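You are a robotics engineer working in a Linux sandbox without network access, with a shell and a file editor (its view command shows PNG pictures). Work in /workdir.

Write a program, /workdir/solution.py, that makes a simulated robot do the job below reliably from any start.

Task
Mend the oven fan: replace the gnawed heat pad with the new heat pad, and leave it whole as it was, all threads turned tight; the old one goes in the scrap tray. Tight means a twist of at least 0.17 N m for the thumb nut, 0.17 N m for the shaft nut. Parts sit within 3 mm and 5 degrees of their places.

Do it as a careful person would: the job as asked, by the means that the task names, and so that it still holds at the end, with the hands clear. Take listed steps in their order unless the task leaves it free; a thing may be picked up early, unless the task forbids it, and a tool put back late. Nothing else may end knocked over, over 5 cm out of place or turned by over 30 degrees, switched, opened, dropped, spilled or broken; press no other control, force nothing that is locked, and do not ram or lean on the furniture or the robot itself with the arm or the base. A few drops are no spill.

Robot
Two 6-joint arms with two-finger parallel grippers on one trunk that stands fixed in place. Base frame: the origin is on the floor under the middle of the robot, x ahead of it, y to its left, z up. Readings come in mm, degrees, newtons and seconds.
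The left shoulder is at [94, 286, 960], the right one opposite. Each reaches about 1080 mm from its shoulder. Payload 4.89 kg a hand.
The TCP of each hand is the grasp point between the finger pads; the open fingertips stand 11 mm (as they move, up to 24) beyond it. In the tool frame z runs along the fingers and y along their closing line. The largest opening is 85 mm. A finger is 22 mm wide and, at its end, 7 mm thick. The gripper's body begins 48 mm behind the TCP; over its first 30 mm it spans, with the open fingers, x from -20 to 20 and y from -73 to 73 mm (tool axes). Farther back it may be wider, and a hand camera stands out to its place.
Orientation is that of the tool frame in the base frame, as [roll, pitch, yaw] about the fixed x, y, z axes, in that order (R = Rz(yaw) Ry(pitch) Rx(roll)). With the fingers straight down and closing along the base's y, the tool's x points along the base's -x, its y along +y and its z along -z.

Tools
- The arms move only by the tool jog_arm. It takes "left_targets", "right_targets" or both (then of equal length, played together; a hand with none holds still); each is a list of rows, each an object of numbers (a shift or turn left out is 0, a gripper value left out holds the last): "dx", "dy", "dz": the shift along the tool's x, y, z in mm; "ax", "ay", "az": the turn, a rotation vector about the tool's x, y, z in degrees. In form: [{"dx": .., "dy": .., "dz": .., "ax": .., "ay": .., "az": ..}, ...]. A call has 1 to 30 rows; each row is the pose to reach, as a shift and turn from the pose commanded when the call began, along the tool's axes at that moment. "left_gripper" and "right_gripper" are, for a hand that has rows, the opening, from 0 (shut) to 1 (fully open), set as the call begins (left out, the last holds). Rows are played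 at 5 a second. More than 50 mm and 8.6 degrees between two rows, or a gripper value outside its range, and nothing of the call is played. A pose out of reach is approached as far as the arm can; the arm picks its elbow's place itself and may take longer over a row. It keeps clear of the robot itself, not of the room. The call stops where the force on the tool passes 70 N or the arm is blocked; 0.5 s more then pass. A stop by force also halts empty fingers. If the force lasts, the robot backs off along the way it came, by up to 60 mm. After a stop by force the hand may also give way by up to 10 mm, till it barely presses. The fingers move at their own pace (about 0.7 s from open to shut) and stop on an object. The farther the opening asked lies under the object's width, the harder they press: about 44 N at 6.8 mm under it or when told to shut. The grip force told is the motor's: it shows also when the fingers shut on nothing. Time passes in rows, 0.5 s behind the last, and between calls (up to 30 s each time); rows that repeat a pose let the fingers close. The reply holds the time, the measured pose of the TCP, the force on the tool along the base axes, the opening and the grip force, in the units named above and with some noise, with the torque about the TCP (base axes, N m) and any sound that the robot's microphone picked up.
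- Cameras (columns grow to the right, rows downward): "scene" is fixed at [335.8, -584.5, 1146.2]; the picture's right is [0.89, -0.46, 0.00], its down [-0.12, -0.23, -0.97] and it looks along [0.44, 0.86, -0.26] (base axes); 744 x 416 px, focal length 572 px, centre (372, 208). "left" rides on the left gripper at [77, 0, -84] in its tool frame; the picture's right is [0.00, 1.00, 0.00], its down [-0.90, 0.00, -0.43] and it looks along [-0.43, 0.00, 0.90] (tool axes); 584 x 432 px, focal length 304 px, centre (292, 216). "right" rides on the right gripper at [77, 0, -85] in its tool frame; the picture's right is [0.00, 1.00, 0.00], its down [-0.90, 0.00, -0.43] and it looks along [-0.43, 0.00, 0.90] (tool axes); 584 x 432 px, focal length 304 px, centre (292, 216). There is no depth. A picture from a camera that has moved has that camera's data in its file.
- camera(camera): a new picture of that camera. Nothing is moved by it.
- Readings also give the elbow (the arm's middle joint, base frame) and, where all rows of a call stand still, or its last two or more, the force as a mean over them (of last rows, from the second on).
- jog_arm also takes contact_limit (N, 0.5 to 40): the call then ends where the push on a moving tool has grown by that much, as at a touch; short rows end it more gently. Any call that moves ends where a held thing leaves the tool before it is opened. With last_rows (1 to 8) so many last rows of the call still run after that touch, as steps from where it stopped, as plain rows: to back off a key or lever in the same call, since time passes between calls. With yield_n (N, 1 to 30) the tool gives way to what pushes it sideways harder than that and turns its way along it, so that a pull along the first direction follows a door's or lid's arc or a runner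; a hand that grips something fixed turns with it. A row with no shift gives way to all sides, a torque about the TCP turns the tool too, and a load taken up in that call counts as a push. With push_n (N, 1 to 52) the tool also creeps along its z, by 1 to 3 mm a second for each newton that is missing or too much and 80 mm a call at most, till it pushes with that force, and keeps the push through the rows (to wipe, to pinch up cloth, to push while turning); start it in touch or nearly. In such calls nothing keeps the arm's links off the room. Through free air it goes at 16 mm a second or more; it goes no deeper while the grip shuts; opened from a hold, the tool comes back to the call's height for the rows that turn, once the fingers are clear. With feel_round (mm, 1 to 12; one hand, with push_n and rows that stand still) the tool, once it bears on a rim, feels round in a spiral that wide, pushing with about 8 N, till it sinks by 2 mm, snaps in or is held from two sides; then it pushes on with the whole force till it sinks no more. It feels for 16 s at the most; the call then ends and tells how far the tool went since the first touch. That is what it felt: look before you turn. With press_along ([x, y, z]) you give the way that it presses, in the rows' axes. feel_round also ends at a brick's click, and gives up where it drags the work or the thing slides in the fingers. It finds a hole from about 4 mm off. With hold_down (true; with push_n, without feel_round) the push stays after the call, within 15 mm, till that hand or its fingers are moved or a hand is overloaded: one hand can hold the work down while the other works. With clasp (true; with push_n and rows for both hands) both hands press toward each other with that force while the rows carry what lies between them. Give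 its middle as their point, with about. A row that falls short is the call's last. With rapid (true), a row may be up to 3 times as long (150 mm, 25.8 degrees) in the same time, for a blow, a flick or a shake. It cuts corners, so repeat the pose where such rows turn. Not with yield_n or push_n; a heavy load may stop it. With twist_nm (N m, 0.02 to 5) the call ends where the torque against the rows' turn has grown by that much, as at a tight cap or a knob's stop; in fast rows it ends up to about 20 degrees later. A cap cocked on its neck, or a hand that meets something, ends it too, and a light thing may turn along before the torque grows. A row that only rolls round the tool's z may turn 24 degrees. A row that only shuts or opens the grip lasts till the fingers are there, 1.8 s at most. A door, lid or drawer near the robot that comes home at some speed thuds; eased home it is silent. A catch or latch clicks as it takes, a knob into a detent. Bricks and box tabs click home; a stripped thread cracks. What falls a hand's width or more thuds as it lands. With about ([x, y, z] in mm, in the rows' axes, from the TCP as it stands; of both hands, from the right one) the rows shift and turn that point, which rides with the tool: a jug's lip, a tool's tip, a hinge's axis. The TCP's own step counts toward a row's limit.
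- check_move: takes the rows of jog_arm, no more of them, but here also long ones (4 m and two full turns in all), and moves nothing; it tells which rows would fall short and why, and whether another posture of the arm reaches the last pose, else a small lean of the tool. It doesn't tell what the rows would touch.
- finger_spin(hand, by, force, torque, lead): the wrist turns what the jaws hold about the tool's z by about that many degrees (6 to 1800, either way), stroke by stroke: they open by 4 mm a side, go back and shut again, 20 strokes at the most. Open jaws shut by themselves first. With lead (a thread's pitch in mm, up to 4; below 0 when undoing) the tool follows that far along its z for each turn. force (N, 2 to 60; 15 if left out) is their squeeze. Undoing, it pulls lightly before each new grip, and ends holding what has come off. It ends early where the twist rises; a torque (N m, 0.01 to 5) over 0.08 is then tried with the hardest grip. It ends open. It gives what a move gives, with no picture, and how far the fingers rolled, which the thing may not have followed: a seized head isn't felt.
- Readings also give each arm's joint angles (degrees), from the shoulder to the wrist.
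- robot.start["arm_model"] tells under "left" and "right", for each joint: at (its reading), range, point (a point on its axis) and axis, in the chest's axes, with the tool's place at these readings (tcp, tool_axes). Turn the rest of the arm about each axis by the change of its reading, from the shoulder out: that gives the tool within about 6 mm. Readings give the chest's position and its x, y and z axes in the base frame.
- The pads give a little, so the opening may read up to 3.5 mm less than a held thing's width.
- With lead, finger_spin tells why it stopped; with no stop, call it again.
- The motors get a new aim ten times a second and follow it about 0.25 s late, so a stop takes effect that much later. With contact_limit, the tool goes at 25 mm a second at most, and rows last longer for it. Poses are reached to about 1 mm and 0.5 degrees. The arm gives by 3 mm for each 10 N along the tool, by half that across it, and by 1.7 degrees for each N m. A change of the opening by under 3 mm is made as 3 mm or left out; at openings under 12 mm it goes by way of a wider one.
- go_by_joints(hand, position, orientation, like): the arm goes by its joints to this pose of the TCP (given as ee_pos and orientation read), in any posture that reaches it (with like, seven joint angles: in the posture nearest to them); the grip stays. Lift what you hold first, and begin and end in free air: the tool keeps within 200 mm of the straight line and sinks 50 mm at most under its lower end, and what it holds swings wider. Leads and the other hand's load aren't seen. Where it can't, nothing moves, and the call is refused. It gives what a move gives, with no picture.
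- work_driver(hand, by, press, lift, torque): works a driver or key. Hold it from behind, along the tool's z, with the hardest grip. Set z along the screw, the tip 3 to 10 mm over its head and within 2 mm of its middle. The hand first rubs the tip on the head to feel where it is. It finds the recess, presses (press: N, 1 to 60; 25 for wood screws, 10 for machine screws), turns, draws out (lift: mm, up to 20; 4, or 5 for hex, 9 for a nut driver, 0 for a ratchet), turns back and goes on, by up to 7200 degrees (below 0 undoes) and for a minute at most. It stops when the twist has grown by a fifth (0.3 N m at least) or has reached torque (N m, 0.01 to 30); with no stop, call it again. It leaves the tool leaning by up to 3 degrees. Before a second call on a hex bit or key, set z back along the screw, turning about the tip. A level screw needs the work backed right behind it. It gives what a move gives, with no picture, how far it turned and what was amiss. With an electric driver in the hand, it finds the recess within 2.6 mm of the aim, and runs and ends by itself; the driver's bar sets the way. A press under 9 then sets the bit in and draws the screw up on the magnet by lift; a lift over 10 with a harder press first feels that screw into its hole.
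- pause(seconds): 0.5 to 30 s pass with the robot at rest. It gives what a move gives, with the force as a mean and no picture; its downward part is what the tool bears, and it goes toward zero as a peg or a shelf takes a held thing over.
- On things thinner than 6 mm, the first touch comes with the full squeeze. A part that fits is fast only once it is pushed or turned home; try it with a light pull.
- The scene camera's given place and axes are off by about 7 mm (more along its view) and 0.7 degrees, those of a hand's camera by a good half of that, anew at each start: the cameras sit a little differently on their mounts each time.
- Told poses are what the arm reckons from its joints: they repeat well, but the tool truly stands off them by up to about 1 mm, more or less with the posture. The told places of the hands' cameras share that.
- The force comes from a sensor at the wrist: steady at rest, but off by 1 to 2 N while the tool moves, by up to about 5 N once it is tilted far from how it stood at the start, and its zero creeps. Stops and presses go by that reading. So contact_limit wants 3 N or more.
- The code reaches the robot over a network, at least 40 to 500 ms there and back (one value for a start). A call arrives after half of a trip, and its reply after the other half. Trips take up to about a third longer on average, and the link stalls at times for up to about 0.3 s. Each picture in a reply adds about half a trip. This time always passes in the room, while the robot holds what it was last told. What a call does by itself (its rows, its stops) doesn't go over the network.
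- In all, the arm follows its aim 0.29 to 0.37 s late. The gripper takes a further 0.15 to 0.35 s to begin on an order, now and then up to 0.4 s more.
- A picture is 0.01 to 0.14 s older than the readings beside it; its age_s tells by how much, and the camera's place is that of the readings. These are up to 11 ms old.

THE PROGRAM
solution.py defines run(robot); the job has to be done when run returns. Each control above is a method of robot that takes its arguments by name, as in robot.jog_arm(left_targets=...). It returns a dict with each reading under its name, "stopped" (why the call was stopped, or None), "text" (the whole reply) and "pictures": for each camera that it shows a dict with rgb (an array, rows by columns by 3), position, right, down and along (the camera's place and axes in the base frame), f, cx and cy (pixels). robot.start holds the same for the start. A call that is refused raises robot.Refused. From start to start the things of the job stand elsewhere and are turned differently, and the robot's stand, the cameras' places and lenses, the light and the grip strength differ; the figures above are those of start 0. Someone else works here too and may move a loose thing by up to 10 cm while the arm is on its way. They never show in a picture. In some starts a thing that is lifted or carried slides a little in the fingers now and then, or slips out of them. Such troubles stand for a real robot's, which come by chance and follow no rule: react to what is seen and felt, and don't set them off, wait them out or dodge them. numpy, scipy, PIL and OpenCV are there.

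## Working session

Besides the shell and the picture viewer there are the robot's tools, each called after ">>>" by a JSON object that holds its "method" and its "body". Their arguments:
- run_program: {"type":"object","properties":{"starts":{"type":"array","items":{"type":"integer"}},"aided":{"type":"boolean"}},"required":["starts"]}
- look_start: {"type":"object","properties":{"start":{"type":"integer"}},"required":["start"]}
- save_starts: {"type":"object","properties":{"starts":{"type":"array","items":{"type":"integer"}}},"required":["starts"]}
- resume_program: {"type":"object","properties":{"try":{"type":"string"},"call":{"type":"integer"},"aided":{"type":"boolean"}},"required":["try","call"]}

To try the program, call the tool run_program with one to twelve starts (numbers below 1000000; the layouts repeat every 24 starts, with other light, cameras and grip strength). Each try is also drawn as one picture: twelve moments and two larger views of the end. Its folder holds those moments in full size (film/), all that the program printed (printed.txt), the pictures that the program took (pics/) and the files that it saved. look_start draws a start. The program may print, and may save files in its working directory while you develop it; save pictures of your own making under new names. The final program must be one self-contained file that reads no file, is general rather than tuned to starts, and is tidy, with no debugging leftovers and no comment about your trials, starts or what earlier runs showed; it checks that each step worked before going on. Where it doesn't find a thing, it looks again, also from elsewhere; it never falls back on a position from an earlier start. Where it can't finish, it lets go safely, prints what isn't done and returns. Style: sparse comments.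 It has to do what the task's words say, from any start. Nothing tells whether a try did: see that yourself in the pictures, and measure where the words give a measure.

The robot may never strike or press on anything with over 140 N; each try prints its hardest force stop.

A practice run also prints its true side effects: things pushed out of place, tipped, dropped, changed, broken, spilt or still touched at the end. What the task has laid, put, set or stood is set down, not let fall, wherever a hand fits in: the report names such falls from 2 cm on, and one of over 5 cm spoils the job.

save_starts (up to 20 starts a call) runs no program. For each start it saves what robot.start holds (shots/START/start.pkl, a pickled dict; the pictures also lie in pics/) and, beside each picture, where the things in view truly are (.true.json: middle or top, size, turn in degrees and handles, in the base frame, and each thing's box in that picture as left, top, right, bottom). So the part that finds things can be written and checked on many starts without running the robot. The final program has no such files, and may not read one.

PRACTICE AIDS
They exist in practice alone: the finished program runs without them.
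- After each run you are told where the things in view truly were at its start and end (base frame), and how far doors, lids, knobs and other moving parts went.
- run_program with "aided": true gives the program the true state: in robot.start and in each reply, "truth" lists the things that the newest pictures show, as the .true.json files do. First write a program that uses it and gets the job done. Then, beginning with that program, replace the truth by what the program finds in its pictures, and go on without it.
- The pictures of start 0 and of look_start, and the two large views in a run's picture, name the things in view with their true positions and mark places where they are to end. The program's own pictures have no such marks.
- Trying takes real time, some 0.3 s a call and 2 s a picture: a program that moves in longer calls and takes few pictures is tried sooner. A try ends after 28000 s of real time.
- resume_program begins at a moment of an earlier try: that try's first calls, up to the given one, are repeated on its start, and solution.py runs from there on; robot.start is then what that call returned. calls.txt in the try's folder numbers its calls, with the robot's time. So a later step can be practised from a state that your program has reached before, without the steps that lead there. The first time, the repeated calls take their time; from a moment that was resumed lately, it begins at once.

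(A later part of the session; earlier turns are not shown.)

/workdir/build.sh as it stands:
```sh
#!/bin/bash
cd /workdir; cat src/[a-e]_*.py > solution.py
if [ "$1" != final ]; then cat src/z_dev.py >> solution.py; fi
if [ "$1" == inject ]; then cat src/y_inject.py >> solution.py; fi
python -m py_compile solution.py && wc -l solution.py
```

```bash
cd /workdir && cat src/z_dev.py src/y_inject.py src/x_flip.py; cat t23.py; cat t9.py; nproc
```

```text
# ---- development wrapper ----
import pickle, traceback, time
_LOG = open('log.txt', 'w')
_SHOTS = []
_S = dict(t=0, truth=[], n=0, depth=0)
np.set_printoptions(suppress=True, precision=2, linewidth=220)
def _log(*a):
    print(f"{_S['t']:7.1f} #{_S['n']:<4d}" + '  ' * _S['depth'], *a, file=_LOG, flush=True)
def _fmt(x):
    if isinstance(x, Part): return x.name + (f'{x.offset:+.0f}' if x.offset else '')
    if isinstance(x, np.ndarray) and x.shape == (4, 4): return f"<{x[0,3]:.1f} {x[1,3]:.1f} {x[2,3]:.1f} y{yaw_of(x):.1f} t{tilt_of(x):.1f}>"
    if isinstance(x, (float, np.floating)): return f'{x:.2f}'
    if isinstance(x, (tuple, list)): return '(' + ' '.join(_fmt(y) for y in x[:8]) + ')'
    if isinstance(x, Grasp): return f'{_fmt(x.tool)} w{x.width:.0f}/{x.opening:.0f}'
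    if isinstance(x, View): return f'view{getattr(x, "no", "")}'
    return str(x)
_NAMES = {'new pad': 'new heat pad', 'gnawed pad': 'gnawed heat pad', 'impeller': 'fan impeller'}
def _true(part):
    return ' '.join(f"T{t['centre']} y{t['yaw']} t{t.get('tilt')} z{t.get('foot_top_z')}" for t in _S['truth'] or [] if t['name'] == _NAMES.get(part.name, part.name) and 'centre' in t)
def _wrap(cls, name, pre=False, post=None):
    f = getattr(cls, name)
    def g(self, *a, **k):
        if pre: _log(name, *map(_fmt, a))
        _S['depth'] += 1
        try: r = f(self, *a, **k)
        except Exception as e:
            _S['depth'] -= 1; _log(name, 'RAISED', repr(e)); raise
        _S['depth'] -= 1
        if post: _log(name, *map(_fmt, a), '->', _fmt(r), post(self, *a))
        return r
    setattr(cls, name, g)
for _n in 'drag_clear pry_up remove refit pick park scrap lay_in_tray set_down slip_over unscrew screw_down tighten search survey measure_studs withdraw release'.split():
    _wrap(Job, _n, True)
_hold = lambda s: step_between(frame(pitch=180), inverse(s.grasp.tool))
_acc = Scene.accept
def _acc2(self, part, found, least):
    r = _acc(self, part, found, least)
    rs = sorted(found, key=lambda x: -x[0]); _S['rs'] = ' '.join([f'{x[0]:.2f}' for x in rs[:1]] + [f'alt {x[0]:.2f}/t{tilt_of(x[1]):.0f}' for x in rs if x[0] > 0.3 and abs(x[1] - rs[0][1])[:3, 2:].max() > 0.9 and (abs(x[1] - rs[0][1])[:3, 3].max() > 6 or abs(x[1] - rs[0][1])[:3, 2].max() > 0.5)][:1])
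    return r
Scene.accept = _acc2
_wrap(Scene, 'locate', post=lambda s, v, p, *a: _fmt(p.pose) + ' ' + _S['rs'] + ' ' + _true(p))
_wrap(Scene, 'identify', post=lambda s, v, p, *a: _fmt(p.pose) + ' ' + _S['rs'] + ' ' + _true(p))
_wrap(Job, 'seat_error', post=lambda s, p: _true(p))
_wrap(Job, 'check_hold', post=lambda s: f"{_hold(s)} {_fmt(s.load_at(s.arm.tool))} {_true(s.held)}")
_wrap(Job, 'take', post=lambda s, p, *a: f"{_hold(s)} w{s.arm.width} {_true(p)}")
_wrap(Job, 'choose_spot', post=lambda *a: '')
_wrap(Job, 'choose_grasp', post=lambda s, p, *a: '')
_wrap(Job, 'calibrate', post=lambda s, *a: f"fan {_fmt(s.scene.fan)} blades {s.scene.blades:.2f} mount {step_between(np.eye(4), s.arm.mount)}")
_wrap(Job, 'measure_studs', post=lambda s: f"fan {_fmt(s.scene.fan)} blades {s.scene.blades:.2f}")
_wrap(Job, 'lifts_freely', post=lambda s: '')
_wrap(Job, 'tighten', post=lambda s, n: f'felt {n.felt}')
_route = Job.route
def _route2(self, goal, width):
    r = _route(self, goal, width)
    if self.held: _log('carry', f'{max(self.held.shape.lowest(self.load_at(p)) for p in r) - self.scene.bench:.0f} high', len(r), 'rows, swing', round(self.arm.swing(r[0])), round(self.arm.swing(r[-1])))
    return r
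Job.route = _route2
_CALLS = open('moves.txt', 'w')
class _Robot:
    def __init__(self, robot):
        self._r = robot; self.start = robot.start; self.Refused = robot.Refused
    def __getattr__(self, name):
        def call(**k):
            _S['n'] += 1
            r = getattr(self._r, name)(**k)
            _S['t'] = r.get('t', _S['t'])
            if name == 'camera': _S['truth'] = r.get('truth'); _S['pic'] = r['pictures'][k['camera']]
            elif 't' in r:
                h = 'left' if 'left_targets' in k or k.get('hand') == 'left' else 'right'
                extra = ' | '.join(l[:200] for l in r['text'].split('\n') if l and not l.startswith(('t:', 'left_', 'right_', 'chest', 'left joints', 'right joints', 'stops so far', 'hardest press')))
                rows = k.get(h + '_targets', [])
                print(f"{_S['t']:7.1f} #{_S['n']} {name} n={len(rows)}", np.array(list(rows[-1].values())) if rows else '', {a: b for a, b in k.items() if 'targets' not in a},
                      *[r[h + '_' + x] for x in ('ee_pos', 'orientation', 'ft_force', 'moment', 'width')], extra, file=_CALLS, flush=True)
                if extra and not ('contact_limit' in k and 'changed by as much' in extra and '|' not in extra): _log('   >>', extra[:150], r[h + '_ee_pos'], r[h + '_ft_force'], r[h + '_moment'], r[h + '_width'])
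            return r
        return call
_look = Arm.look
def _look2(self):
    v = _look(self); v.no = len(_SHOTS)
    pic = dict(_S['pic']); pic['rgb'] = cv2.imencode('.jpg', pic['rgb'], [cv2.IMWRITE_JPEG_QUALITY, 96, cv2.IMWRITE_JPEG_SAMPLING_FACTOR, cv2.IMWRITE_JPEG_SAMPLING_FACTOR_444])[1]
    j = _S.get('job')
    _SHOTS.append(dict(tag=f"#{_S['n']}", pic=pic, p=self.tool[:3, 3], R=self.tool[:3, :3], w=self.width, truth=_S['truth'], mount=self.mount,
                       fan=j.scene.fan, held=j.held and j.scene.parts.index(j.held), hold=j.grasp and inverse(j.grasp.tool), poses=[p.pose for p in j.scene.parts]))
    return v
Arm.look = _look2
_init = Job.__init__
def _init2(self, robot):
    _init(self, robot); _S['job'] = self
Job.__init__ = _init2
_run = run
def run(robot):
    t0 = time.process_time()
    try: _run(_Robot(robot))
    except Exception as e:
        _log('CRASH', traceback.format_exc()); print('CRASH', repr(e)[:200])
    finally:
        _log('cpu', round(time.process_time() - t0))
        pickle.dump(_SHOTS, open('shots.pkl', 'wb'))
        if _S.get('job'): cv2.imwrite('free.png', _S['job'].scene.bare.astype('uint8') * 155 + _S['job'].scene.top.astype('uint8') * 100)

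# ---- injected drops (development only) ----
_travel = Job.travel
_DROPS = {}
def _travel2(self, goal, width=None):
    arm = self.arm
    if 'rng' not in _DROPS: _DROPS['rng'] = np.random.default_rng(int(abs(self.arms[0].home[:3, 3] @ (1000, 100, 10) + self.arms[1].home[:3, 3] @ (7, 70, 700))) + SEED)
    rng = _DROPS['rng']
    if self.held:
        route = self.route(goal, arm.width)
        key = self.held, _S.get('phase')
        if len(route) > 7 and key not in _DROPS and rng.random() < CHANCE.get(self.held.name, 0.35):
            _DROPS[key] = True
            k = rng.integers(1, len(route) - 4)
            arm.follow(route[:k])
            w = self.grasp.width
            _log('INJECT', self.held.name, _fmt(self.load_at(arm.tool)))
            arm.follow([route[k - 1]] + route[k:k + 3], w + 12)
            arm.grip(w - 12)
            self.check_grip()
    return _travel(self, goal, width)
Job.travel = _travel2
_persist = Job.persist
def _persist2(self, step, part):
    _S['phase'] = step.__name__ + str(self.scene.old_pad.fitted)
    return _persist(self, step, part)
Job.persist = _persist2
SEED, CHANCE = 0, {'impeller': 0.2}

# ---- experiment: turn the impeller over with the rim pinch, then recover it ----
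def _steps(self):
    scene = self.scene
    def flip():
        arm = self.arm; part = scene.impeller
        # lift it by the hub, hold it on edge, tip it over
        self.fetch(part)
        spot = self.choose_spot(part, [])
        tool = self.tool_for(raised(spot, 70), 0)
        tool = arm.swung(tool, 0)
        self.travel(tool)
        centre = self.load_at(arm.tool)[:3, 3]
        axis = frame(yaw=arm.bearing(tool))[:3, 1]
        arm.move(turned(tool, -100 * axis, centre + 9 * UP), step=10)
        _log('tipped', _fmt(self.load_at(arm.tool)), arm.stopped)
        self.release()
        arm.back_off(40)
        arm.move(raised(tool, 120))
        self.search(part)
    rem = lambda p: partial(self.persist, self.remove, p)
    return [('survey', self.survey), ('nut', rem(scene.shaft_nut)), ('flip', flip), ('imp', rem(scene.impeller))]
Job.steps = _steps
# replay of the logged identify calls after drops
from t9 import *
from multiprocessing import Pool
def f(x): return f"<{x[0,3]:.0f} {x[1,3]:.0f} {x[2,3]:.0f} t{tilt_of(x):.0f}>"
def one(run):
    cv2.setNumThreads(1); out=[]; todo=[]; n=0
    for l in open(f'runs/{run}/log.txt'):
        if re.search(r'(remove|refit|scrap) RAISED Slipped',l): n=2
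        m=re.search(r'identify \((.*?)\) (.+?)([+-]52)? <(\S+) (\S+) (\S+) .*?> -> (\w+) <(\S+) (\S+) (\S+) y\S+ t(\S+)>',l)
        if m and n: n-=1; todo.append(m)
    if not todo: return out
    sh=load(run+'/')
    for m in todo:
        ids=[int(x[4:]) for x in m[1].split()]; sc=scene_at(sh,ids[0],len(ids))
        part=[p for p in sc.parts if p.name==m[2] and (m[3] is None or p.offset==float(m[3]))][0]; part.fitted=False
        views=[mkview(sh[k]) for k in ids]; at=frame(*map(float,m.group(4,5,6))); t0=time.time()
        before=[p.pose for p in sc.parts]; sc.recheck(views,part)
        moved=[f'{p.name} {f(b)}->{f(p.pose)}' for p,b in zip(sc.parts,before) if p.pose is not b]
        ok=sc.identify(views,part,at)
        tr=[t for k in ids for t in (sh[k]['truth'] or []) if t['name']==NAMES.get(m[2],m[2]) and 'centre' in t]
        c=apply(part.pose,np.array([0,0,part.shape.corners[:,2].max()/2])); s='no truth'; bad=False
        if tr:
            t=min(tr,key=lambda t:norm(t['centre']-c)); dt=abs(tilt_of(part.pose)-t['tilt']); dt=min(dt,abs(180-tilt_of(part.pose)-t['tilt'])) if part.shape is PAD else dt
            s=f"err {norm(t['centre']-c):.1f} dt {dt:.0f} T {t['centre']} t{t['tilt']}"; bad=norm(t['centre']-c)>3 or dt>8
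        old=np.array(m.group(8,9,10),float); diff=norm(old-part.pose[:3,3])>3 or ok!=(m[7]=='True')
        line=f"{'BAD ' if bad or not ok else 'ok  '}{'DIFF' if diff else '    '} {run} {ids[0]}+{len(ids)} {m[2]} {ok} {f(part.pose)} {max(r for r,_ in sc.found):.2f} {s} was {m[7]} {old} t{m[11]} {time.time()-t0:.0f}s {moved or ''}"
        print(line,flush=True)
if __name__=='__main__':
    runs=[r.split('/')[-1] for p in sys.argv[1:] for r in sorted(glob.glob(f'runs/{p}*'))]
    with Pool(2) as P: P.map(one,runs,1)
# offline test of the finder on the drop experiments
import sys,re,json
exec(open('/workdir/dv.py').read().replace('[a-e]_*','[a-d]_*'))
_acc=Scene.accept
def _a2(self,part,found,least):
    self.found=found; return _acc(self,part,found,least)
Scene.accept=_a2
NAMES={'new pad':'new heat pad','gnawed pad':'gnawed heat pad','impeller':'fan impeller'}
def cases(run):
    for l in open(f'/workdir/runs/{run}/log.txt'):
        m=re.search(r'REST (.+?)([+-]52)? views (\d+) at (\S+) (\S+) (\S+)',l)
        if m: yield m[1],m[2],int(m[3]),frame(float(m[4]),float(m[5]),float(m[6]))
def scene_at(sh,i,n):
    sc=Scene(); f=sh[i]['fan']; sc.fan=f if f[0,1]<0 else f@frame(yaw=180)
    for k in range(2,i+n):
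        if sh[k]['fan'] is None or k<10 and sh[k]['poses'][0] is None:
            if k<2 or norm(sh[k]['p'][:2]-f[:2,3])>160: continue
            poses=sh[10]['poses'] if sh[10]['poses'][0] is not None else sh[11]['poses']
        else: poses=sh[k]['poses']
        for j,(p,q) in enumerate(zip(sc.parts,poses)): p.pose=None if j==sh[k]['held'] else q
        sc.chart(mkview(sh[k],sh[i]['mount']),k<16)
    for p in sc.parts: p.fitted=p.pose is not None and p.pose[2,3]>sc.bench+50
    return sc
if __name__=='__main__':
  ims=[]
  for run in sys.argv[2:]:
    only=None
    if ':' in run: run,only=run.split(':'); only=list(map(int,only.split(',')))
    sh=load(run+'/'); done={}
    for name,off,i,at in cases(run):
        sc=scene_at(sh,i,5)
        part=[p for p in sc.parts if p.name==name and (off is None or p.offset==float(off))][0]
        for j,q in done.items(): sc.parts[j].pose=q
        if only and i not in only:
            tr=[t for k in range(5) for t in (sh[i+k]['truth'] or []) if t['name']==NAMES.get(name,name) and 'centre' in t]
            if tr:
                t=min(tr,key=lambda t:norm(t['centre'][:2]-at[:2,3])); done[sc.parts.index(part)]=frame(*t['centre'][:2],t['foot_top_z'][0],t['yaw'])
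            continue
        views=[mkview(sh[i+k]) for k in eval(sys.argv[1])]
        t0=time.time(); ok=sc.identify(views,part,at); dt=time.time()-t0
        done[sc.parts.index(part)]=part.pose
        tr=[t for k in range(5) for t in (sh[i+k]['truth'] or []) if t['name']==NAMES.get(name,name) and 'centre' in t]
        s=''
        if ok:
            c=apply(part.pose,np.array([0,0,part.shape.corners[:,2].max()/2]))
            s=f'{c.round()} tilt {tilt_of(part.pose):.0f} yaw {yaw_of(part.pose):.0f}'
            if tr: t=min(tr,key=lambda t:norm(t['centre']-c)); s+=f"  | err {norm(t['centre']-c):.1f} T {t['centre']} t{t['tilt']} y{t['yaw']}"
            if only is None or i in only: ims.append(draw(views[len(views)//2],[(part.shape,part.pose)],2,(380,380),text=f'{run} {i}'))
        rs=sorted([(round(float(r),2),round(tilt_of(p)),round(norm((p-part.pose)[:3,3])) if ok else 0) for r,p in sc.found],reverse=True)
        print(run,i,name,ok,s,f'{dt:.1f}s',*rs[:5],flush=True)
  sheet(ims,5)
2
```

```bash
cd /workdir && (nohup python t23.py 027 028 030 031 > reg23.txt 2>&1 &) ; ./build.sh && cat src/x_flip.py >> solution.py && python -m py_compile solution.py && echo ok
```

```text
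1846 solution.py
ok
```

>>> {"method": "run_program", "body": {"starts": [33,38,36], "aided": true}}

```text
start 33: the program ran to its end; ended at 235 s after 104 calls; force stops 1, the hardest at 70 N; side effects: none; picture: runs/032_start33/film.png
truly, at the start (base frame, mm): new heat pad middle [800.0, 72.0, 746.0], turned 68.0 degrees; clamp plate middle [918.0, 347.0, 831.0], turned -90.0 degrees; fan impeller middle [918.0, 347.0, 859.0], turned -90.0 degrees; thumb nut middle [918.0, 295.0, 833.0], turned -90.0 degrees; shaft nut middle [918.0, 347.0, 877.0], turned -90.0 degrees; gnawed heat pad middle [918.0, 347.0, 816.0], turned -90.0 degrees; scrap tray top [930.0, 77.0, 744.0], turned -93.0 degrees
truly, at the end (base frame, mm): new heat pad middle [800.0, 72.0, 746.0], turned 68.0 degrees; clamp plate middle [918.0, 347.0, 831.0], turned -90.0 degrees; fan impeller middle [888.0, 547.0, 749.0], turned -84.0 degrees; thumb nut middle [918.0, 399.0, 833.0], turned -90.0 degrees; thumb nut middle [918.0, 295.0, 833.0], turned -90.0 degrees; shaft nut middle [828.0, 244.0, 749.0], turned 59.0 degrees; gnawed heat pad middle [918.0, 347.0, 816.0], turned -90.0 degrees; scrap tray middle [930.0, 77.0, 752.0], turned -93.0 degrees
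The heat pad is replaced and the fan is whole again.

start 38: the program ran to its end; ended at 266 s after 104 calls; force stops 1, the hardest at 70 N; side effects: none; picture: runs/032_start38/film.png
truly, at the start (base frame, mm): new heat pad middle [748.0, 146.0, 746.0], turned 94.0 degrees; clamp plate middle [818.0, 297.0, 831.0], turned -90.0 degrees; fan impeller middle [818.0, 297.0, 859.0], turned -90.0 degrees; thumb nut middle [818.0, 245.0, 833.0], turned -90.0 degrees; shaft nut middle [818.0, 297.0, 877.0], turned -90.0 degrees; gnawed heat pad middle [818.0, 297.0, 816.0], turned -90.0 degrees; scrap tray top [871.0, 67.0, 744.0], turned -90.0 degrees
truly, at the end (base frame, mm): new heat pad middle [748.0, 146.0, 746.0], turned 94.0 degrees; clamp plate middle [818.0, 297.0, 831.0], turned -90.0 degrees; fan impeller middle [784.0, 501.0, 749.0], turned -73.0 degrees; thumb nut middle [818.0, 349.0, 833.0], turned -90.0 degrees; thumb nut middle [818.0, 245.0, 833.0], turned -90.0 degrees; shaft nut middle [863.0, 461.0, 749.0], turned 113.0 degrees; gnawed heat pad middle [818.0, 297.0, 816.0], turned -90.0 degrees; scrap tray middle [871.0, 67.0, 752.0], turned -90.0 degrees
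The heat pad is replaced and the fan is whole again.

start 36: the program ran to its end; ended at 275 s after 104 calls; force stops 1, the hardest at 70 N; side effects: none; picture: runs/032_start36/film.png
truly, at the start (base frame, mm): new heat pad middle [753.0, -7.0, 746.0], turned -68.0 degrees; clamp plate middle [868.0, 297.0, 831.0], turned -90.0 degrees; fan impeller middle [868.0, 297.0, 859.0], turned -90.0 degrees; thumb nut middle [868.0, 349.0, 833.0], turned -90.0 degrees; thumb nut middle [868.0, 245.0, 833.0], turned -90.0 degrees; shaft nut middle [868.0, 297.0, 877.0], turned -90.0 degrees; gnawed heat pad middle [868.0, 297.0, 816.0], turned -90.0 degrees; scrap tray top [929.0, 14.0, 744.0], turned -107.0 degrees
truly, at the end (base frame, mm): new heat pad middle [753.0, -7.0, 746.0], turned -68.0 degrees; clamp plate middle [868.0, 297.0, 831.0], turned -90.0 degrees; fan impeller middle [833.0, 494.0, 749.0], turned -73.0 degrees; thumb nut middle [868.0, 349.0, 833.0], turned -90.0 degrees; thumb nut middle [868.0, 245.0, 833.0], turned -90.0 degrees; shaft nut middle [822.0, 148.0, 749.0], turned 89.0 degrees; gnawed heat pad middle [868.0, 297.0, 816.0], turned -90.0 degrees; scrap tray top [929.0, 14.0, 744.0], turned -107.0 degrees
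The heat pad is replaced and the fan is whole again.
```

```bash
cd /workdir && for s in 33 38 36; do echo == $s; tail -32 runs/032_start$s/log.txt | cut -c1-230; done; cat reg23.txt | cut -c1-220
```

```text
== 33
   39.6 #27     identify (view10 view11 view12) scrap tray <917.8 348.0 739.2 y89.8 t0.0> -> True <928.5 77.1 739.2 y87.3 t0.0> 1.11 T[930.0, 77.0, 752.0] y-93.0 t0 z[740.0, 765.0]
   39.6 #27     identify (view10 view11 view12) new pad <917.8 348.0 739.2 y89.8 t0.0> -> True <800.2 73.8 739.2 y68.1 t0.0> 1.16 alt 0.76/t32 T[800.0, 72.0, 746.0] y68.0 t0 z[740.0, 753.0]
   39.6 #27   remove shaft nut
   39.6 #27     unscrew shaft nut
  116.2 #53       lifts_freely -> False 
  128.6 #59       lifts_freely -> False 
  141.9 #65       lifts_freely -> True 
  141.9 #66       take shaft nut <918.7 347.4 883.3 y154.0 t0.0> 24 -> None [  0.01  -0.33 -28.11  -0.2   -0.1   -0.  ] w25.0 T[918.0, 347.0, 893.0] y149.0 t0 z[883.0, 902.0]
  141.9 #66     park shaft nut
  141.9 #66       choose_spot shaft nut () -> <827.8 243.0 738.7 y64.0 t0.0> 
  141.9 #66       set_down <827.8 243.0 738.7 y64.0 t0.0>
  141.9 #66         carry 152 high 23 rows, swing 150 67
  149.2 #68         check_hold -> False [  0.01  -0.33 -28.11  -0.2   -0.1   -0.  ] <828.6 242.8 776.2 y64.0 t0.3> T[829.0, 243.0, 785.0] y59.0 t0 z[776.0, 795.0]
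  152.9 #70         release
  155.4 #73         locate view15 shaft nut -> True <827.3 244.9 738.7 y64.1 t0.0> 1.14 T[828.0, 244.0, 749.0] y59.0 t0 z[740.0, 759.0]
  155.4 #73   pick impeller None
  155.4 #73     choose_grasp impeller None () -> <0.0 0.0 30.0 y22.5 t180.0> w26/41 
  158.5 #75     locate view16 impeller -> True <917.4 347.7 849.2 y0.1 t0.0> 1.16 T[918.0, 347.0, 859.0] y-90.0 t0 z[850.0, 868.0]
  161.9 #77     locate view17 impeller -> True <917.5 348.0 849.2 y0.1 t0.0> 1.09 T[918.0, 347.0, 859.0] y-90.0 t0 z[850.0, 868.0]
  165.0 #79     locate view18 impeller -> True <917.7 347.9 849.2 y0.1 t0.0> 1.01 T[918.0, 347.0, 859.0] y-90.0 t0 z[850.0, 868.0]
  167.0 #81     take impeller <917.4 348.5 849.2 y0.1 t0.0> 26 -> None [ -0.26   0.79 -30.09  -0.     0.   -22.36] w25.0 T[918.0, 348.0, 859.0] y-90.0 t0 z[850.0, 868.0]
  169.2 #82   choose_spot impeller () -> <827.8 513.0 739.2 y0.1 t0.0> 
  169.2 #82   carry 160 high 12 rows, swing 18 0
  175.7 #84      >> stopped in row 13 (left hand): the force on the tool passed its limit at 70 N (the readings are from after the stop); the commanded pose is now the me [808.3, 507.3, 825.3] [-1.8, 3.1, 6.7] [-0.37, 0.45, -0.32]
  175.7 #84   tipped <836.8 516.4 822.1 y13.9 t84.4> stopped in row 13 (left hand): the force on the tool passed its limit at 70 N (the readings are from after the stop); the commanded pose is now the measured one
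  175.7 #84   release
  180.8 #87   search impeller
  195.0 #93     identify (view20 view21 view22) impeller <836.8 516.4 822.1 y13.9 t0.0> -> True <887.2 548.3 739.2 y6.2 t0.0> 1.17 T[888.0, 547.0, 749.0] y-84.0 t0 z[740.0, 758.0]
  217.3 #101    identify (view23 view24 view25 view26) impeller <887.2 548.3 739.2 y6.2 t0.0> -> True <887.2 548.3 739.2 y6.2 t0.0> 1.14 T[888.0, 547.0, 749.0] y-84.0 t0 z[740.0, 758.0]
  217.3 #101  remove impeller
  217.3 #101  withdraw
  235.1 #104  cpu 42
== 38
   47.3 #27     identify (view10 view11 view12) scrap tray <817.7 297.6 740.2 y89.8 t0.0> -> True <868.8 66.6 740.2 y90.2 t0.0> 0.88 T[871.0, 67.0, 752.0] y-90.0 t0 z[740.0, 765.0]
   47.3 #27     identify (view10 view11 view12) new pad <817.7 297.6 740.2 y89.8 t0.0> -> True <747.7 147.7 740.2 y94.4 t0.0> 1.09 alt 0.72/t0 T[748.0, 146.0, 746.0] y94.0 t0 z[740.0, 753.0]
   47.3 #27   remove shaft nut
   47.3 #27     unscrew shaft nut
  130.4 #53       lifts_freely -> False 
  145.4 #59       lifts_freely -> False 
  160.4 #65       lifts_freely -> True 
  160.4 #66       take shaft nut <817.4 297.3 882.3 y150.7 t0.0> 24 -> None [  0.01  -0.08 -29.62  -0.     0.1   -0.  ] w24.8 T[818.0, 296.0, 892.0] y149.0 t0 z[882.0, 902.0]
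  160.4 #66     park shaft nut
  160.4 #66       choose_spot shaft nut () -> <862.7 462.6 739.7 y120.7 t0.0> 
  160.4 #66       set_down <862.7 462.6 739.7 y120.7 t0.0>
  160.4 #66         carry 161 high 20 rows, swing 150 108
  167.6 #68         check_hold -> False [  0.01  -0.08 -29.62  -0.     0.1   -0.  ] <862.4 462.3 778.1 y120.7 t0.2> T[863.0, 461.0, 788.0] y113.0 t0 z[778.0, 797.0]
  172.3 #70         release
  175.6 #73         locate view15 shaft nut -> True <862.5 462.3 739.7 y120.7 t0.0> 1.12 T[863.0, 461.0, 749.0] y113.0 t0 z[740.0, 759.0]
  175.6 #73   pick impeller None
  175.6 #73     choose_grasp impeller None () -> <0.0 -0.0 30.0 y22.5 t180.0> w26/41 
  180.7 #75     locate view16 impeller -> True <817.7 297.5 850.2 y-0.0 t0.0> 1.10 T[818.0, 297.0, 859.0] y-90.0 t0 z[850.0, 868.0]
  184.8 #77     locate view17 impeller -> True <817.8 297.5 850.2 y-0.1 t0.0> 1.06 T[818.0, 297.0, 859.0] y-90.0 t0 z[850.0, 868.0]
  188.5 #79     locate view18 impeller -> True <817.5 297.7 850.2 y-0.1 t0.0> 1.04 T[818.0, 297.0, 859.0] y-90.0 t0 z[850.0, 868.0]
  190.9 #81     take impeller <817.2 298.3 850.2 y-0.1 t0.0> 26 -> None [ -0.51   0.59 -29.65  -0.16  -0.24 -22.39] w24.8 T[818.0, 297.0, 859.0] y-90.0 t0 z[850.0, 868.0]
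  193.7 #82   choose_spot impeller () -> <727.7 462.6 740.2 y-0.1 t0.0> 
  193.7 #82   carry 160 high 12 rows, swing 21 0
  200.6 #84      >> left hand out of reach, approached as far as the arm can: row 13 (row 13: joint 4 at its end (1 is at the shoulder); short by 4.0 mm and 7.0 degrees)  [709.6, 457.0, 822.5] [-1.5, -3.4, 10.4] [-0.23, 0.81, 0.41
  200.6 #84   tipped <737.8 465.3 818.7 y12.6 t83.9> stopped in row 13 (left hand): the force on the tool passed its limit at 70 N (the readings are from after the stop); the commanded pose is now the measured one
  200.6 #84   release
  206.7 #87   search impeller
  222.5 #93     identify (view20 view21 view22) impeller <737.8 465.3 818.7 y12.6 t0.0> -> True <783.9 501.6 740.2 y17.0 t0.0> 1.11 T[784.0, 501.0, 749.0] y-73.0 t0 z[740.0, 758.0]
  247.3 #101    identify (view23 view24 view25 view26) impeller <783.9 501.6 740.2 y17.0 t0.0> -> True <783.7 501.6 740.2 y16.9 t0.0> 1.08 T[784.0, 501.0, 749.0] y-73.0 t0 z[740.0, 758.0]
  247.3 #101  remove impeller
  247.3 #101  withdraw
  265.6 #104  cpu 41
== 36
   50.0 #27     identify (view10 view11 view12) scrap tray <867.3 296.9 740.1 y89.7 t0.0> -> True <925.8 13.4 740.1 y72.6 t0.0> 0.91 T[929.0, 14.0, 752.0] y-107.0 t0 z[740.0, 765.0]
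   50.0 #27     identify (view10 view11 view12) new pad <867.3 296.9 740.1 y89.7 t0.0> -> True <751.4 -5.7 740.1 y112.0 t0.0> 1.20 alt 0.78/t48 T[753.0, -7.0, 746.0] y-68.0 t0 z[740.0, 753.0]
   50.0 #27   remove shaft nut
   50.0 #27     unscrew shaft nut
  135.4 #53       lifts_freely -> False 
  150.1 #59       lifts_freely -> False 
  165.3 #65       lifts_freely -> True 
  165.3 #66       take shaft nut <868.9 296.1 884.1 y150.6 t0.0> 24 -> None [  0.01  -0.39 -27.76   0.1    0.1   -0.  ] w24.8 T[868.0, 296.0, 892.0] y149.0 t0 z[883.0, 902.0]
  165.3 #66     park shaft nut
  165.3 #66       choose_spot shaft nut () -> <822.3 146.9 739.6 y90.6 t0.0> 
  165.3 #66       set_down <822.3 146.9 739.6 y90.6 t0.0>
  165.3 #66         carry 153 high 21 rows, swing 150 101
  173.7 #68         check_hold -> False [  0.01  -0.39 -27.76   0.1    0.1   -0.  ] <822.7 146.8 777.2 y90.8 t0.2> T[822.0, 147.0, 785.0] y89.0 t0 z[776.0, 795.0]
  178.5 #70         release
  181.9 #73         locate view15 shaft nut -> True <821.1 148.1 739.6 y90.3 t0.0> 1.13 T[822.0, 148.0, 749.0] y89.0 t0 z[740.0, 759.0]
  181.9 #73   pick impeller None
  181.9 #73     choose_grasp impeller None () -> <0.0 -0.0 30.0 y22.5 t180.0> w26/41 
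  186.7 #75     locate view16 impeller -> True <867.0 296.8 850.1 y-0.0 t0.0> 1.12 T[868.0, 297.0, 859.0] y-90.0 t0 z[850.0, 868.0]
  191.1 #77     locate view17 impeller -> True <867.3 297.0 850.1 y-0.0 t0.0> 1.03 T[868.0, 297.0, 859.0] y-90.0 t0 z[850.0, 868.0]
  195.1 #79     locate view18 impeller -> True <867.4 296.8 850.1 y-0.1 t0.0> 1.00 T[868.0, 297.0, 859.0] y-90.0 t0 z[850.0, 868.0]
  198.1 #81     take impeller <867.0 297.4 850.1 y-0.1 t0.0> 26 -> None [ -0.11   1.   -29.84  -0.02   0.1  -22.76] w24.8 T[868.0, 297.0, 859.0] y-90.0 t0 z[850.0, 868.0]
  201.2 #82   choose_spot impeller () -> <777.3 461.9 740.1 y-0.1 t0.0> 
  201.2 #82   carry 160 high 12 rows, swing 22 0
  208.3 #84      >> stopped in row 13 (left hand): the force on the tool passed its limit at 70 N (the readings are from after the stop); the commanded pose is now the me [759.9, 455.5, 819.0] [1.5, -2.1, -6.4] [0.06, -0.2, 0.29] 
  208.3 #84   tipped <788.4 463.5 814.9 y10.5 t82.2> stopped in row 13 (left hand): the force on the tool passed its limit at 70 N (the readings are from after the stop); the commanded pose is now the measured one
  208.3 #84   release
  214.8 #87   search impeller
  231.0 #93     identify (view20 view21 view22) impeller <788.4 463.5 814.9 y10.5 t0.0> -> True <832.1 494.4 740.1 y16.6 t0.0> 1.12 T[833.0, 494.0, 749.0] y-73.0 t0 z[740.0, 758.0]
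  256.6 #101    identify (view23 view24 view25 view26) impeller <832.1 494.4 740.1 y16.6 t0.0> -> True <832.2 494.3 740.1 y16.6 t0.0> 1.08 T[833.0, 494.0, 749.0] y-73.0 t0 z[740.0, 758.0]
  256.6 #101  remove impeller
  256.6 #101  withdraw
  274.4 #104  cpu 41
ok       027_start65 20+3 impeller True <733 469 740 t0> 1.12 err 1.1 dt 0 T [734.0, 469.0, 749.0] t0 was True [732.9 468.8 739.8] t0.0 10s 
ok       027_start51 73+3 impeller True <895 -496 741 t0> 1.08 err 1.9 dt 0 T [894.0, -496.0, 749.0] t0 was True [ 895.3 -496.3  741.4] t0.0 9s 
ok       027_start65 23+4 impeller True <733 469 740 t0> 1.08 err 0.8 dt 0 T [734.0, 469.0, 749.0] t0 was True [733.2 468.9 739.8] t0.0 11s 
ok       027_start51 76+4 impeller True <895 -496 741 t0> 1.04 err 1.5 dt 0 T [894.0, -496.0, 749.0] t0 was True [ 895.1 -496.4  740.9] t0.0 11s 
ok       028_start24 14+3 shaft nut True <818 247 875 t0> 1.03 err 0.5 dt 0 T [818.0, 247.0, 883.0] t0 was True [818.1 247.4 874.7] t0.0 6s 
ok       028_start25 20+3 impeller True <738 411 741 t0> 1.18 err 1.8 dt 0 T [738.0, 409.0, 749.0] t0 was True [737.8 410.5 740.9] t0.0 9s 
ok       028_start24 17+4 shaft nut True <818 247 875 t0> 1.05 err 0.6 dt 0 T [818.0, 247.0, 883.0] t0 was True [818.1 247.5 874.7] t0.0 9s 
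ok       028_start25 23+4 impeller True <738 410 741 t0> 1.12 err 1.6 dt 0 T [738.0, 409.0, 749.0] t0 was True [737.7 410.4 740.9] t0.0 12s 
ok       028_start24 28+3 impeller True <818 248 851 t0> 1.04 err 1.1 dt 0 T [819.0, 247.0, 859.0] t0 was True [818.5 247.7 850.7] t0.0 10s 
ok       028_start25 40+3 clamp plate True <745 489 753 t10> 1.03 err 0.4 dt 0 T [745.0, 490.0, 761.0] t10 was True [744.8 489.  753.1] t9.8 16s 
ok       028_start24 31+4 impeller True <818 248 851 t0> 1.01 err 1.1 dt 0 T [819.0, 247.0, 859.0] t0 was True [818.5 247.7 850.7] t0.0 18s 
ok       028_start25 43+4 clamp plate True <745 489 754 t10> 0.97 err 0.6 dt 0 T [745.0, 490.0, 761.0] t10 was True [744.9 489.2 753.6] t10.0 7s 
ok       028_start24 39+3 impeller True <769 358 785 t45> 0.79 err 1.3 dt 0 T [764.0, 362.0, 790.0] t45 was True [768.7 358.1 784.9] t44.7 8s 
ok       028_start25 89+3 impeller True <739 410 741 t0> 1.17 err 1.2 dt 0 T [740.0, 409.0, 749.0] t0 was True [739.5 409.6 740.9] t0.0 11s 
ok       028_start24 42+4 impeller True <768 359 785 t45> 0.78 err 2.0 dt 0 T [764.0, 362.0, 790.0] t45 was True [768.3 358.7 785.2] t45.2 25s 
ok       028_start25 92+4 impeller True <739 410 741 t0> 1.13 err 1.2 dt 0 T [740.0, 409.0, 749.0] t0 was True [739.4 409.5 740.9] t0.0 23s 
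ok       028_start24 59+3 thumb nut True <845 150 754 t180> 1.01 no truth was True [845.4 149.9 754.2] t180.0 5s 
ok       028_start25 106+3 shaft nut True <862 463 741 t0> 1.15 err 1.1 dt 0 T [862.0, 462.0, 749.0] t0 was True [862.1 463.  740.9] t0.0 4s 
ok       028_start24 62+4 thumb nut True <845 150 754 t180> 1.00 no truth was True [845.4 149.8 754.2] t180.0 5s 
ok       028_start25 109+4 shaft nut True <862 463 741 t0> 1.14 err 0.9 dt 0 T [862.0, 462.0, 749.0] t0 was True [862.  462.8 740.9] t0.0 5s 
ok       028_start24 94+3 gnawed pad True <692 202 749 t19> 0.93 err 1.2 dt 1 T [690.0, 202.0, 755.0] t18 was True [692.2 202.3 748.7] t18.8 5s 
ok       028_start26 14+3 shaft nut True <818 297 874 t0> 1.01 err 0.3 dt 0 T [818.0, 297.0, 883.0] t0 was True [818.3 296.8 874.4] t0.0 5s 
ok       028_start24 97+4 gnawed pad True <692 202 749 t18> 0.98 err 1.1 dt 0 T [690.0, 202.0, 755.0] t18 was True [692.1 202.3 748.8] t18.2 6s 
ok       028_start26 17+4 shaft nut True <818 297 874 t0> 1.04 err 0.4 dt 0 T [818.0, 297.0, 883.0] t0 was True [818.4 296.8 874.4] t0.0 8s 
ok       028_start26 37+3 thumb nut True <838 233 826 t0> 0.95 err 0.7 dt 0 T [838.0, 233.0, 833.0] t0 was True [838.4 232.7 825.9] t0.0 4s 
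ok       028_start24 137+3 impeller True <838 404 742 t0> 1.04 err 0.6 dt 1 T [838.0, 404.0, 751.0] t1 was True [838.3 404.4 742.4] t0.0 8s 
ok       028_start26 40+4 thumb nut True <839 233 826 t0> 1.01 err 0.8 dt 0 T [838.0, 233.0, 833.0] t0 was True [838.6 232.7 825.8] t0.0 4s 
ok       028_start26 54+3 clamp plate True <818 297 823 t0> 0.95 err 0.6 dt 0 T [818.0, 297.0, 831.0] t0 was True [818.4 296.8 823.4] t0.0 7s 
ok       028_start24 140+4 impeller True <838 404 742 t0> 1.02 err 0.7 dt 1 T [838.0, 404.0, 751.0] t1 was True [838.4 404.4 742.3] t0.0 11s 
ok       028_start26 57+4 clamp plate True <818 297 823 t0> 0.83 err 0.6 dt 0 T [818.0, 297.0, 831.0] t0 was True [818.4 296.9 823.4] t0.0 7s 
ok       028_start26 71+3 gnawed pad True <819 297 810 t0> 0.92 err 0.9 dt 0 T [819.0, 297.0, 816.0] t0 was True [819.1 296.8 810.4] t0.0 6s 
ok       028_start24 148+3 impeller True <819 393 744 t3> 1.02 err 1.2 dt 0 T [819.0, 393.0, 752.0] t3 was True [818.9 392.8 744.2] t2.9 9s 
ok       028_start26 74+4 gnawed pad True <819 297 810 t0> 0.91 err 0.9 dt 0 T [819.0, 297.0, 816.0] t0 was True [819.2 296.9 810.4] t0.0 5s 
ok       028_start26 102+3 thumb nut True <799 129 740 t0> 1.13 err 0.4 dt 0 T [799.0, 129.0, 747.0] t0 was True [798.8 129.2 740.4] t0.0 4s 
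ok       028_start24 151+4 impeller True <819 393 744 t3> 1.01 err 1.1 dt 0 T [819.0, 393.0, 752.0] t3 was True [818.9 393.  744.1] t3.0 12s 
ok       028_start26 105+4 thumb nut True <799 129 740 t0> 1.09 err 0.4 dt 0 T [799.0, 129.0, 747.0] t0 was True [798.7 129.2 740.4] t0.0 5s 
ok       028_start28 35+3 clamp plate True <651 358 740 t0> 0.91 err 0.4 dt 0 T [651.0, 358.0, 748.0] t0 was True [651.  357.7 739.9] t0.0 8s 
ok       028_start29 14+3 shaft nut True <729 243 742 t0> 1.10 err 1.6 dt 0 T [728.0, 242.0, 749.0] t0 was True [728.5 243.  741.6] t0.0 5s 
ok       028_start29 17+4 shaft nut True <729 243 740 t0> 1.09 err 1.3 dt 0 T [728.0, 242.0, 749.0] t0 was True [728.8 243.  740.1] t0.0 5s 
ok       028_start28 38+4 clamp plate True <651 358 740 t0> 0.84 err 0.2 dt 0 T [651.0, 358.0, 748.0] t0 was True [651.  357.8 739.9] t0.0 7s 
ok       028_start29 46+3 gnawed pad True <743 268 752 t25> 0.90 err 1.1 dt 0 T [744.0, 269.0, 757.0] t155 was True [743.  267.6 751.5] t24.9 7s 
ok       028_start28 84+3 shaft nut True <772 197 740 t0> 1.08 err 1.2 dt 0 T [773.0, 197.0, 749.0] t0 was True [771.9 196.9 739.9] t0.0 8s 
ok       028_start29 49+4 gnawed pad True <743 268 751 t25> 0.95 err 1.2 dt 0 T [744.0, 269.0, 757.0] t155 was True [743.3 267.7 751.2] t24.6 8s 
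ok       028_start28 87+4 shaft nut True <772 197 740 t0> 1.08 err 1.3 dt 0 T [773.0, 197.0, 749.0] t0 was True [771.8 196.7 739.9] t0.0 8s 
ok       028_start30 26+3 thumb nut True <757 404 741 t0> 1.17 err 1.0 dt 0 T [757.0, 403.0, 747.0] t0 was True [756.7 403.9 740.6] t0.0 5s 
ok       028_start31 14+3 shaft nut True <868 347 874 t0> 1.10 err 0.2 dt 0 T [868.0, 347.0, 883.0] t0 was True [868.2 347.1 874.4] t0.0 7s 
ok       028_start30 29+4 thumb nut True <757 404 741 t0> 1.08 err 0.9 dt 0 T [757.0, 403.0, 747.0] t0 was True [756.7 403.8 740.6] t0.0 6s 
ok       028_start30 34+3 thumb nut True <757 166 741 t0> 1.17 err 1.0 dt 0 T [757.0, 165.0, 747.0] t0 was True [756.6 165.9 740.6] t0.0 5s 
ok       028_start31 17+4 shaft nut True <868 347 874 t0> 1.10 err 0.1 dt 0 T [868.0, 347.0, 883.0] t0 was True [867.9 347.1 874.4] t0.0 10s 
ok       028_start30 37+4 thumb nut True <757 166 740 t0> 1.08 err 1.0 dt 0 T [757.0, 165.0, 747.0] t0 was True [756.7 165.9 740. ] t0.0 6s 
ok       028_start31 28+3 impeller True <868 347 850 t0> 1.08 err 0.9 dt 0 T [868.0, 346.0, 859.0] t0 was True [868.2 346.8 850.4] t0.0 15s 
ok       028_start30 45+3 clamp plate True <705 268 741 t0> 0.95 err 1.5 dt 0 T [706.0, 267.0, 748.0] t0 was True [705.  267.9 740.6] t0.0 12s 
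ok       028_start30 48+4 clamp plate True <705 268 741 t0> 0.95 err 1.3 dt 0 T [706.0, 267.0, 748.0] t0 was True [705.1 267.7 740.6] t0.0 16s 
ok       028_start31 31+4 impeller True <868 347 850 t0> 1.06 err 0.7 dt 0 T [868.0, 346.0, 859.0] t0 was True [868.  346.6 850.4] t0.0 20s 
ok       028_start30 56+3 gnawed pad True <814 77 741 t0> 1.07 err 1.4 dt 0 T [815.0, 76.0, 746.0] t0 was True [814.3  76.7 740.6] t0.0 10s 
ok       028_start31 74+3 clamp plate True <791 119 740 t0> 0.92 err 0.6 dt 0 T [792.0, 119.0, 748.0] t0 was True [791.5 118.9 740.4] t0.0 9s 
ok       028_start30 59+4 gnawed pad True <814 76 741 t0> 1.05 err 1.4 dt 0 T [815.0, 76.0, 746.0] t0 was True [814.2  76.5 740.6] t0.0 13s 
ok       028_start31 77+4 clamp plate True <791 119 740 t0> 0.96 err 0.6 dt 0 T [792.0, 119.0, 748.0] t0 was True [791.4 118.9 740.4] t0.0 15s 
ok       028_start32 55+3 clamp plate True <703 298 740 t0> 0.97 err 1.2 dt 0 T [703.0, 297.0, 748.0] t0 was True [703.2 298.2 739.8] t0.0 12s 
ok       028_start31 97+3 thumb nut True <913 520 740 t0> 1.12 err 0.2 dt 0 T [913.0, 520.0, 747.0] t0 was True [912.9 519.9 740.4] t0.0 4s 
ok       028_start32 58+4 clamp plate True <703 298 740 t0> 0.95 err 0.9 dt 0 T [703.0, 297.0, 748.0] t0 was True [703.  297.8 739.8] t0.0 8s 
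ok       028_start31 100+4 thumb nut True <913 520 740 t0> 1.09 err 0.2 dt 0 T [913.0, 520.0, 747.0] t0 was True [913.  519.9 740.4] t0.0 6s 
ok       028_start32 90+3 impeller True <728 463 740 t0> 1.16 err 0.9 dt 0 T [728.0, 462.0, 749.0] t0 was True [727.8 462.8 739.8] t0.0 8s 
ok       030_start27 55+3 clamp plate True <870 -354 740 t0> 0.81 err 1.0 dt 0 T [870.0, -353.0, 748.0] t0 was True [ 870.3 -353.8  739.5] t0.0 7s 
ok       030_start27 58+4 clamp plate True <871 -354 740 t0> 0.93 err 1.3 dt 0 T [870.0, -353.0, 748.0] t0 was True [ 870.6 -354.1  739.5] t0.0 8s 
```

View /workdir/runs/032_start33/film.png

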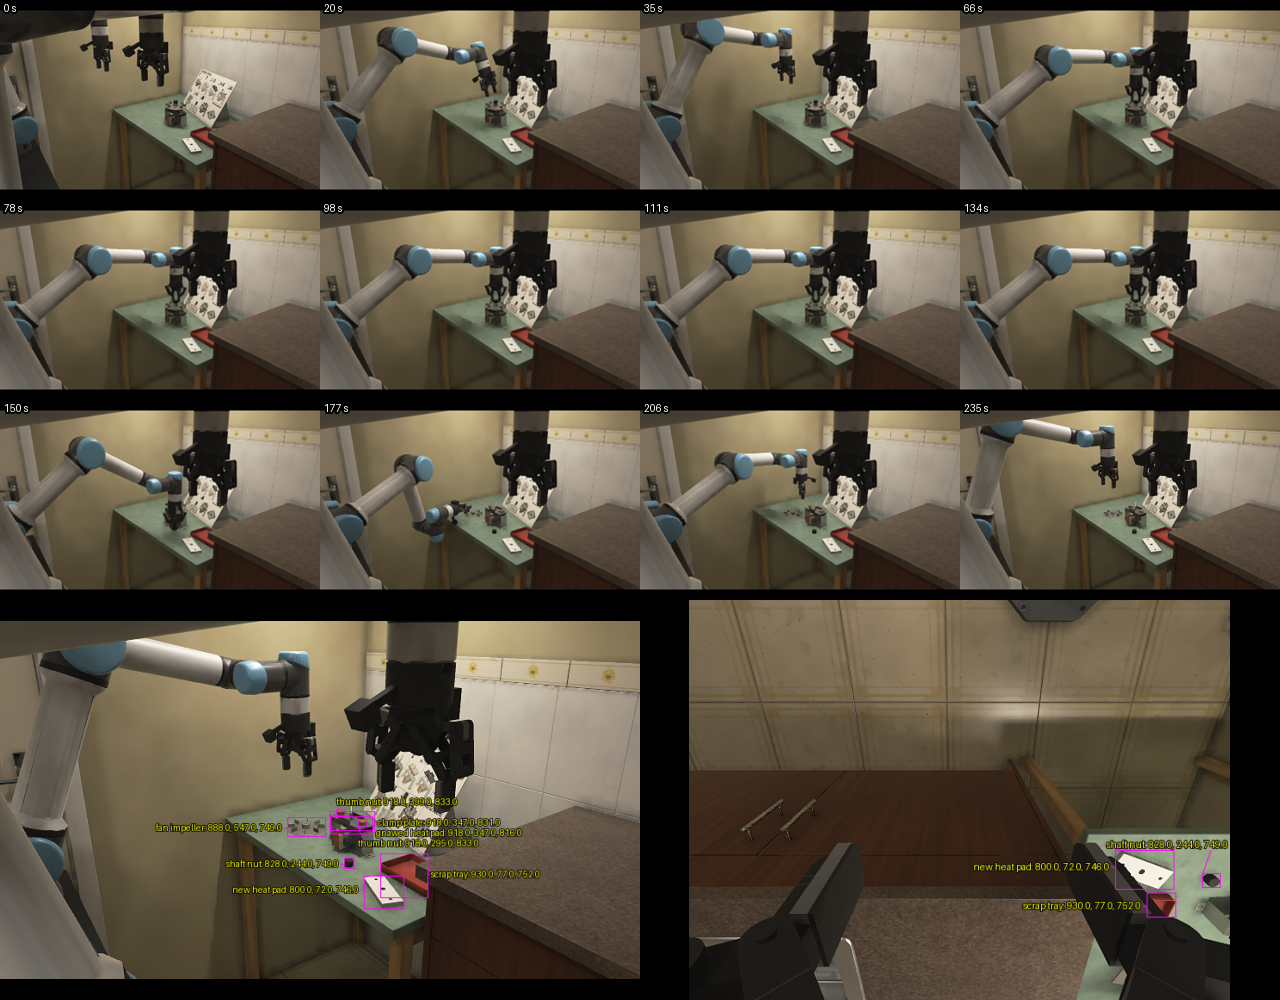

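```bash
cd /workdir && sed -i 's/raised(spot, 70), 0)/raised(spot, 135), 0)/; s/-100 \* axis/-98 * axis/' src/x_flip.py && ./build.sh && cat src/x_flip.py >> solution.py && python -m py_compile solution.py && echo ok; grep -v '^ok      ' reg23.txt | cut -c1-220; wc -l reg23.txt
```

```text
1846 solution.py
ok
70 reg23.txt
```

>>> {"method": "run_program", "body": {"starts": [33,38,36], "aided": true}}

```text
start 33: the program ran to its end; ended at 241 s after 104 calls; force stops 0; side effects: none; picture: runs/033_start33/film.png
truly, at the start (base frame, mm): new heat pad middle [800.0, 72.0, 746.0], turned 68.0 degrees; clamp plate middle [918.0, 347.0, 831.0], turned -90.0 degrees; fan impeller middle [918.0, 347.0, 859.0], turned -90.0 degrees; thumb nut middle [918.0, 295.0, 833.0], turned -90.0 degrees; shaft nut middle [918.0, 347.0, 877.0], turned -90.0 degrees; gnawed heat pad middle [918.0, 347.0, 816.0], turned -90.0 degrees; scrap tray top [930.0, 77.0, 744.0], turned -93.0 degrees
truly, at the end (base frame, mm): new heat pad middle [800.0, 72.0, 746.0], turned 68.0 degrees; clamp plate middle [918.0, 347.0, 831.0], turned -90.0 degrees; fan impeller middle [972.0, 516.0, 749.0], turned -51.0 degrees; thumb nut middle [918.0, 399.0, 833.0], turned -90.0 degrees; thumb nut middle [918.0, 295.0, 833.0], turned -90.0 degrees; shaft nut middle [827.0, 243.0, 749.0], turned 58.0 degrees; gnawed heat pad middle [918.0, 347.0, 816.0], turned -90.0 degrees; scrap tray middle [930.0, 77.0, 752.0], turned -93.0 degrees
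The heat pad is replaced and the fan is whole again.

start 38: the program ran to its end; ended at 299 s after 120 calls; force stops 0; side effects: none; picture: runs/033_start38/film.png
truly, at the start (base frame, mm): new heat pad middle [748.0, 146.0, 746.0], turned 94.0 degrees; clamp plate middle [818.0, 297.0, 831.0], turned -90.0 degrees; fan impeller middle [818.0, 297.0, 859.0], turned -90.0 degrees; thumb nut middle [818.0, 245.0, 833.0], turned -90.0 degrees; shaft nut middle [818.0, 297.0, 877.0], turned -90.0 degrees; gnawed heat pad middle [818.0, 297.0, 816.0], turned -90.0 degrees; scrap tray top [871.0, 67.0, 744.0], turned -90.0 degrees
truly, at the end (base frame, mm): new heat pad middle [748.0, 146.0, 746.0], turned 94.0 degrees; clamp plate middle [818.0, 297.0, 831.0], turned -90.0 degrees; fan impeller middle [698.0, 521.0, 749.0], turned -137.0 degrees; thumb nut middle [818.0, 349.0, 833.0], turned -90.0 degrees; thumb nut middle [818.0, 245.0, 833.0], turned -90.0 degrees; shaft nut middle [817.0, 477.0, 749.0], turned 151.0 degrees; gnawed heat pad middle [818.0, 297.0, 816.0], turned -90.0 degrees; scrap tray middle [871.0, 67.0, 752.0], turned -90.0 degrees
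The heat pad is replaced and the fan is whole again.

start 36: the program ran to its end; ended at 280 s after 104 calls; force stops 0; side effects: none; picture: runs/033_start36/film.png
truly, at the start (base frame, mm): new heat pad middle [753.0, -7.0, 746.0], turned -68.0 degrees; clamp plate middle [868.0, 297.0, 831.0], turned -90.0 degrees; fan impeller middle [868.0, 297.0, 859.0], turned -90.0 degrees; thumb nut middle [868.0, 349.0, 833.0], turned -90.0 degrees; thumb nut middle [868.0, 245.0, 833.0], turned -90.0 degrees; shaft nut middle [868.0, 297.0, 877.0], turned -90.0 degrees; gnawed heat pad middle [868.0, 297.0, 816.0], turned -90.0 degrees; scrap tray top [929.0, 14.0, 744.0], turned -107.0 degrees
truly, at the end (base frame, mm): new heat pad middle [753.0, -7.0, 746.0], turned -68.0 degrees; clamp plate middle [868.0, 297.0, 831.0], turned -90.0 degrees; fan impeller middle [913.0, 532.0, 749.0], turned -106.0 degrees; thumb nut middle [868.0, 349.0, 833.0], turned -90.0 degrees; thumb nut middle [868.0, 245.0, 833.0], turned -90.0 degrees; shaft nut middle [777.0, 193.0, 749.0], turned 53.0 degrees; gnawed heat pad middle [868.0, 297.0, 816.0], turned -90.0 degrees; scrap tray top [929.0, 14.0, 744.0], turned -107.0 degrees
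The heat pad is replaced and the fan is whole again.
```

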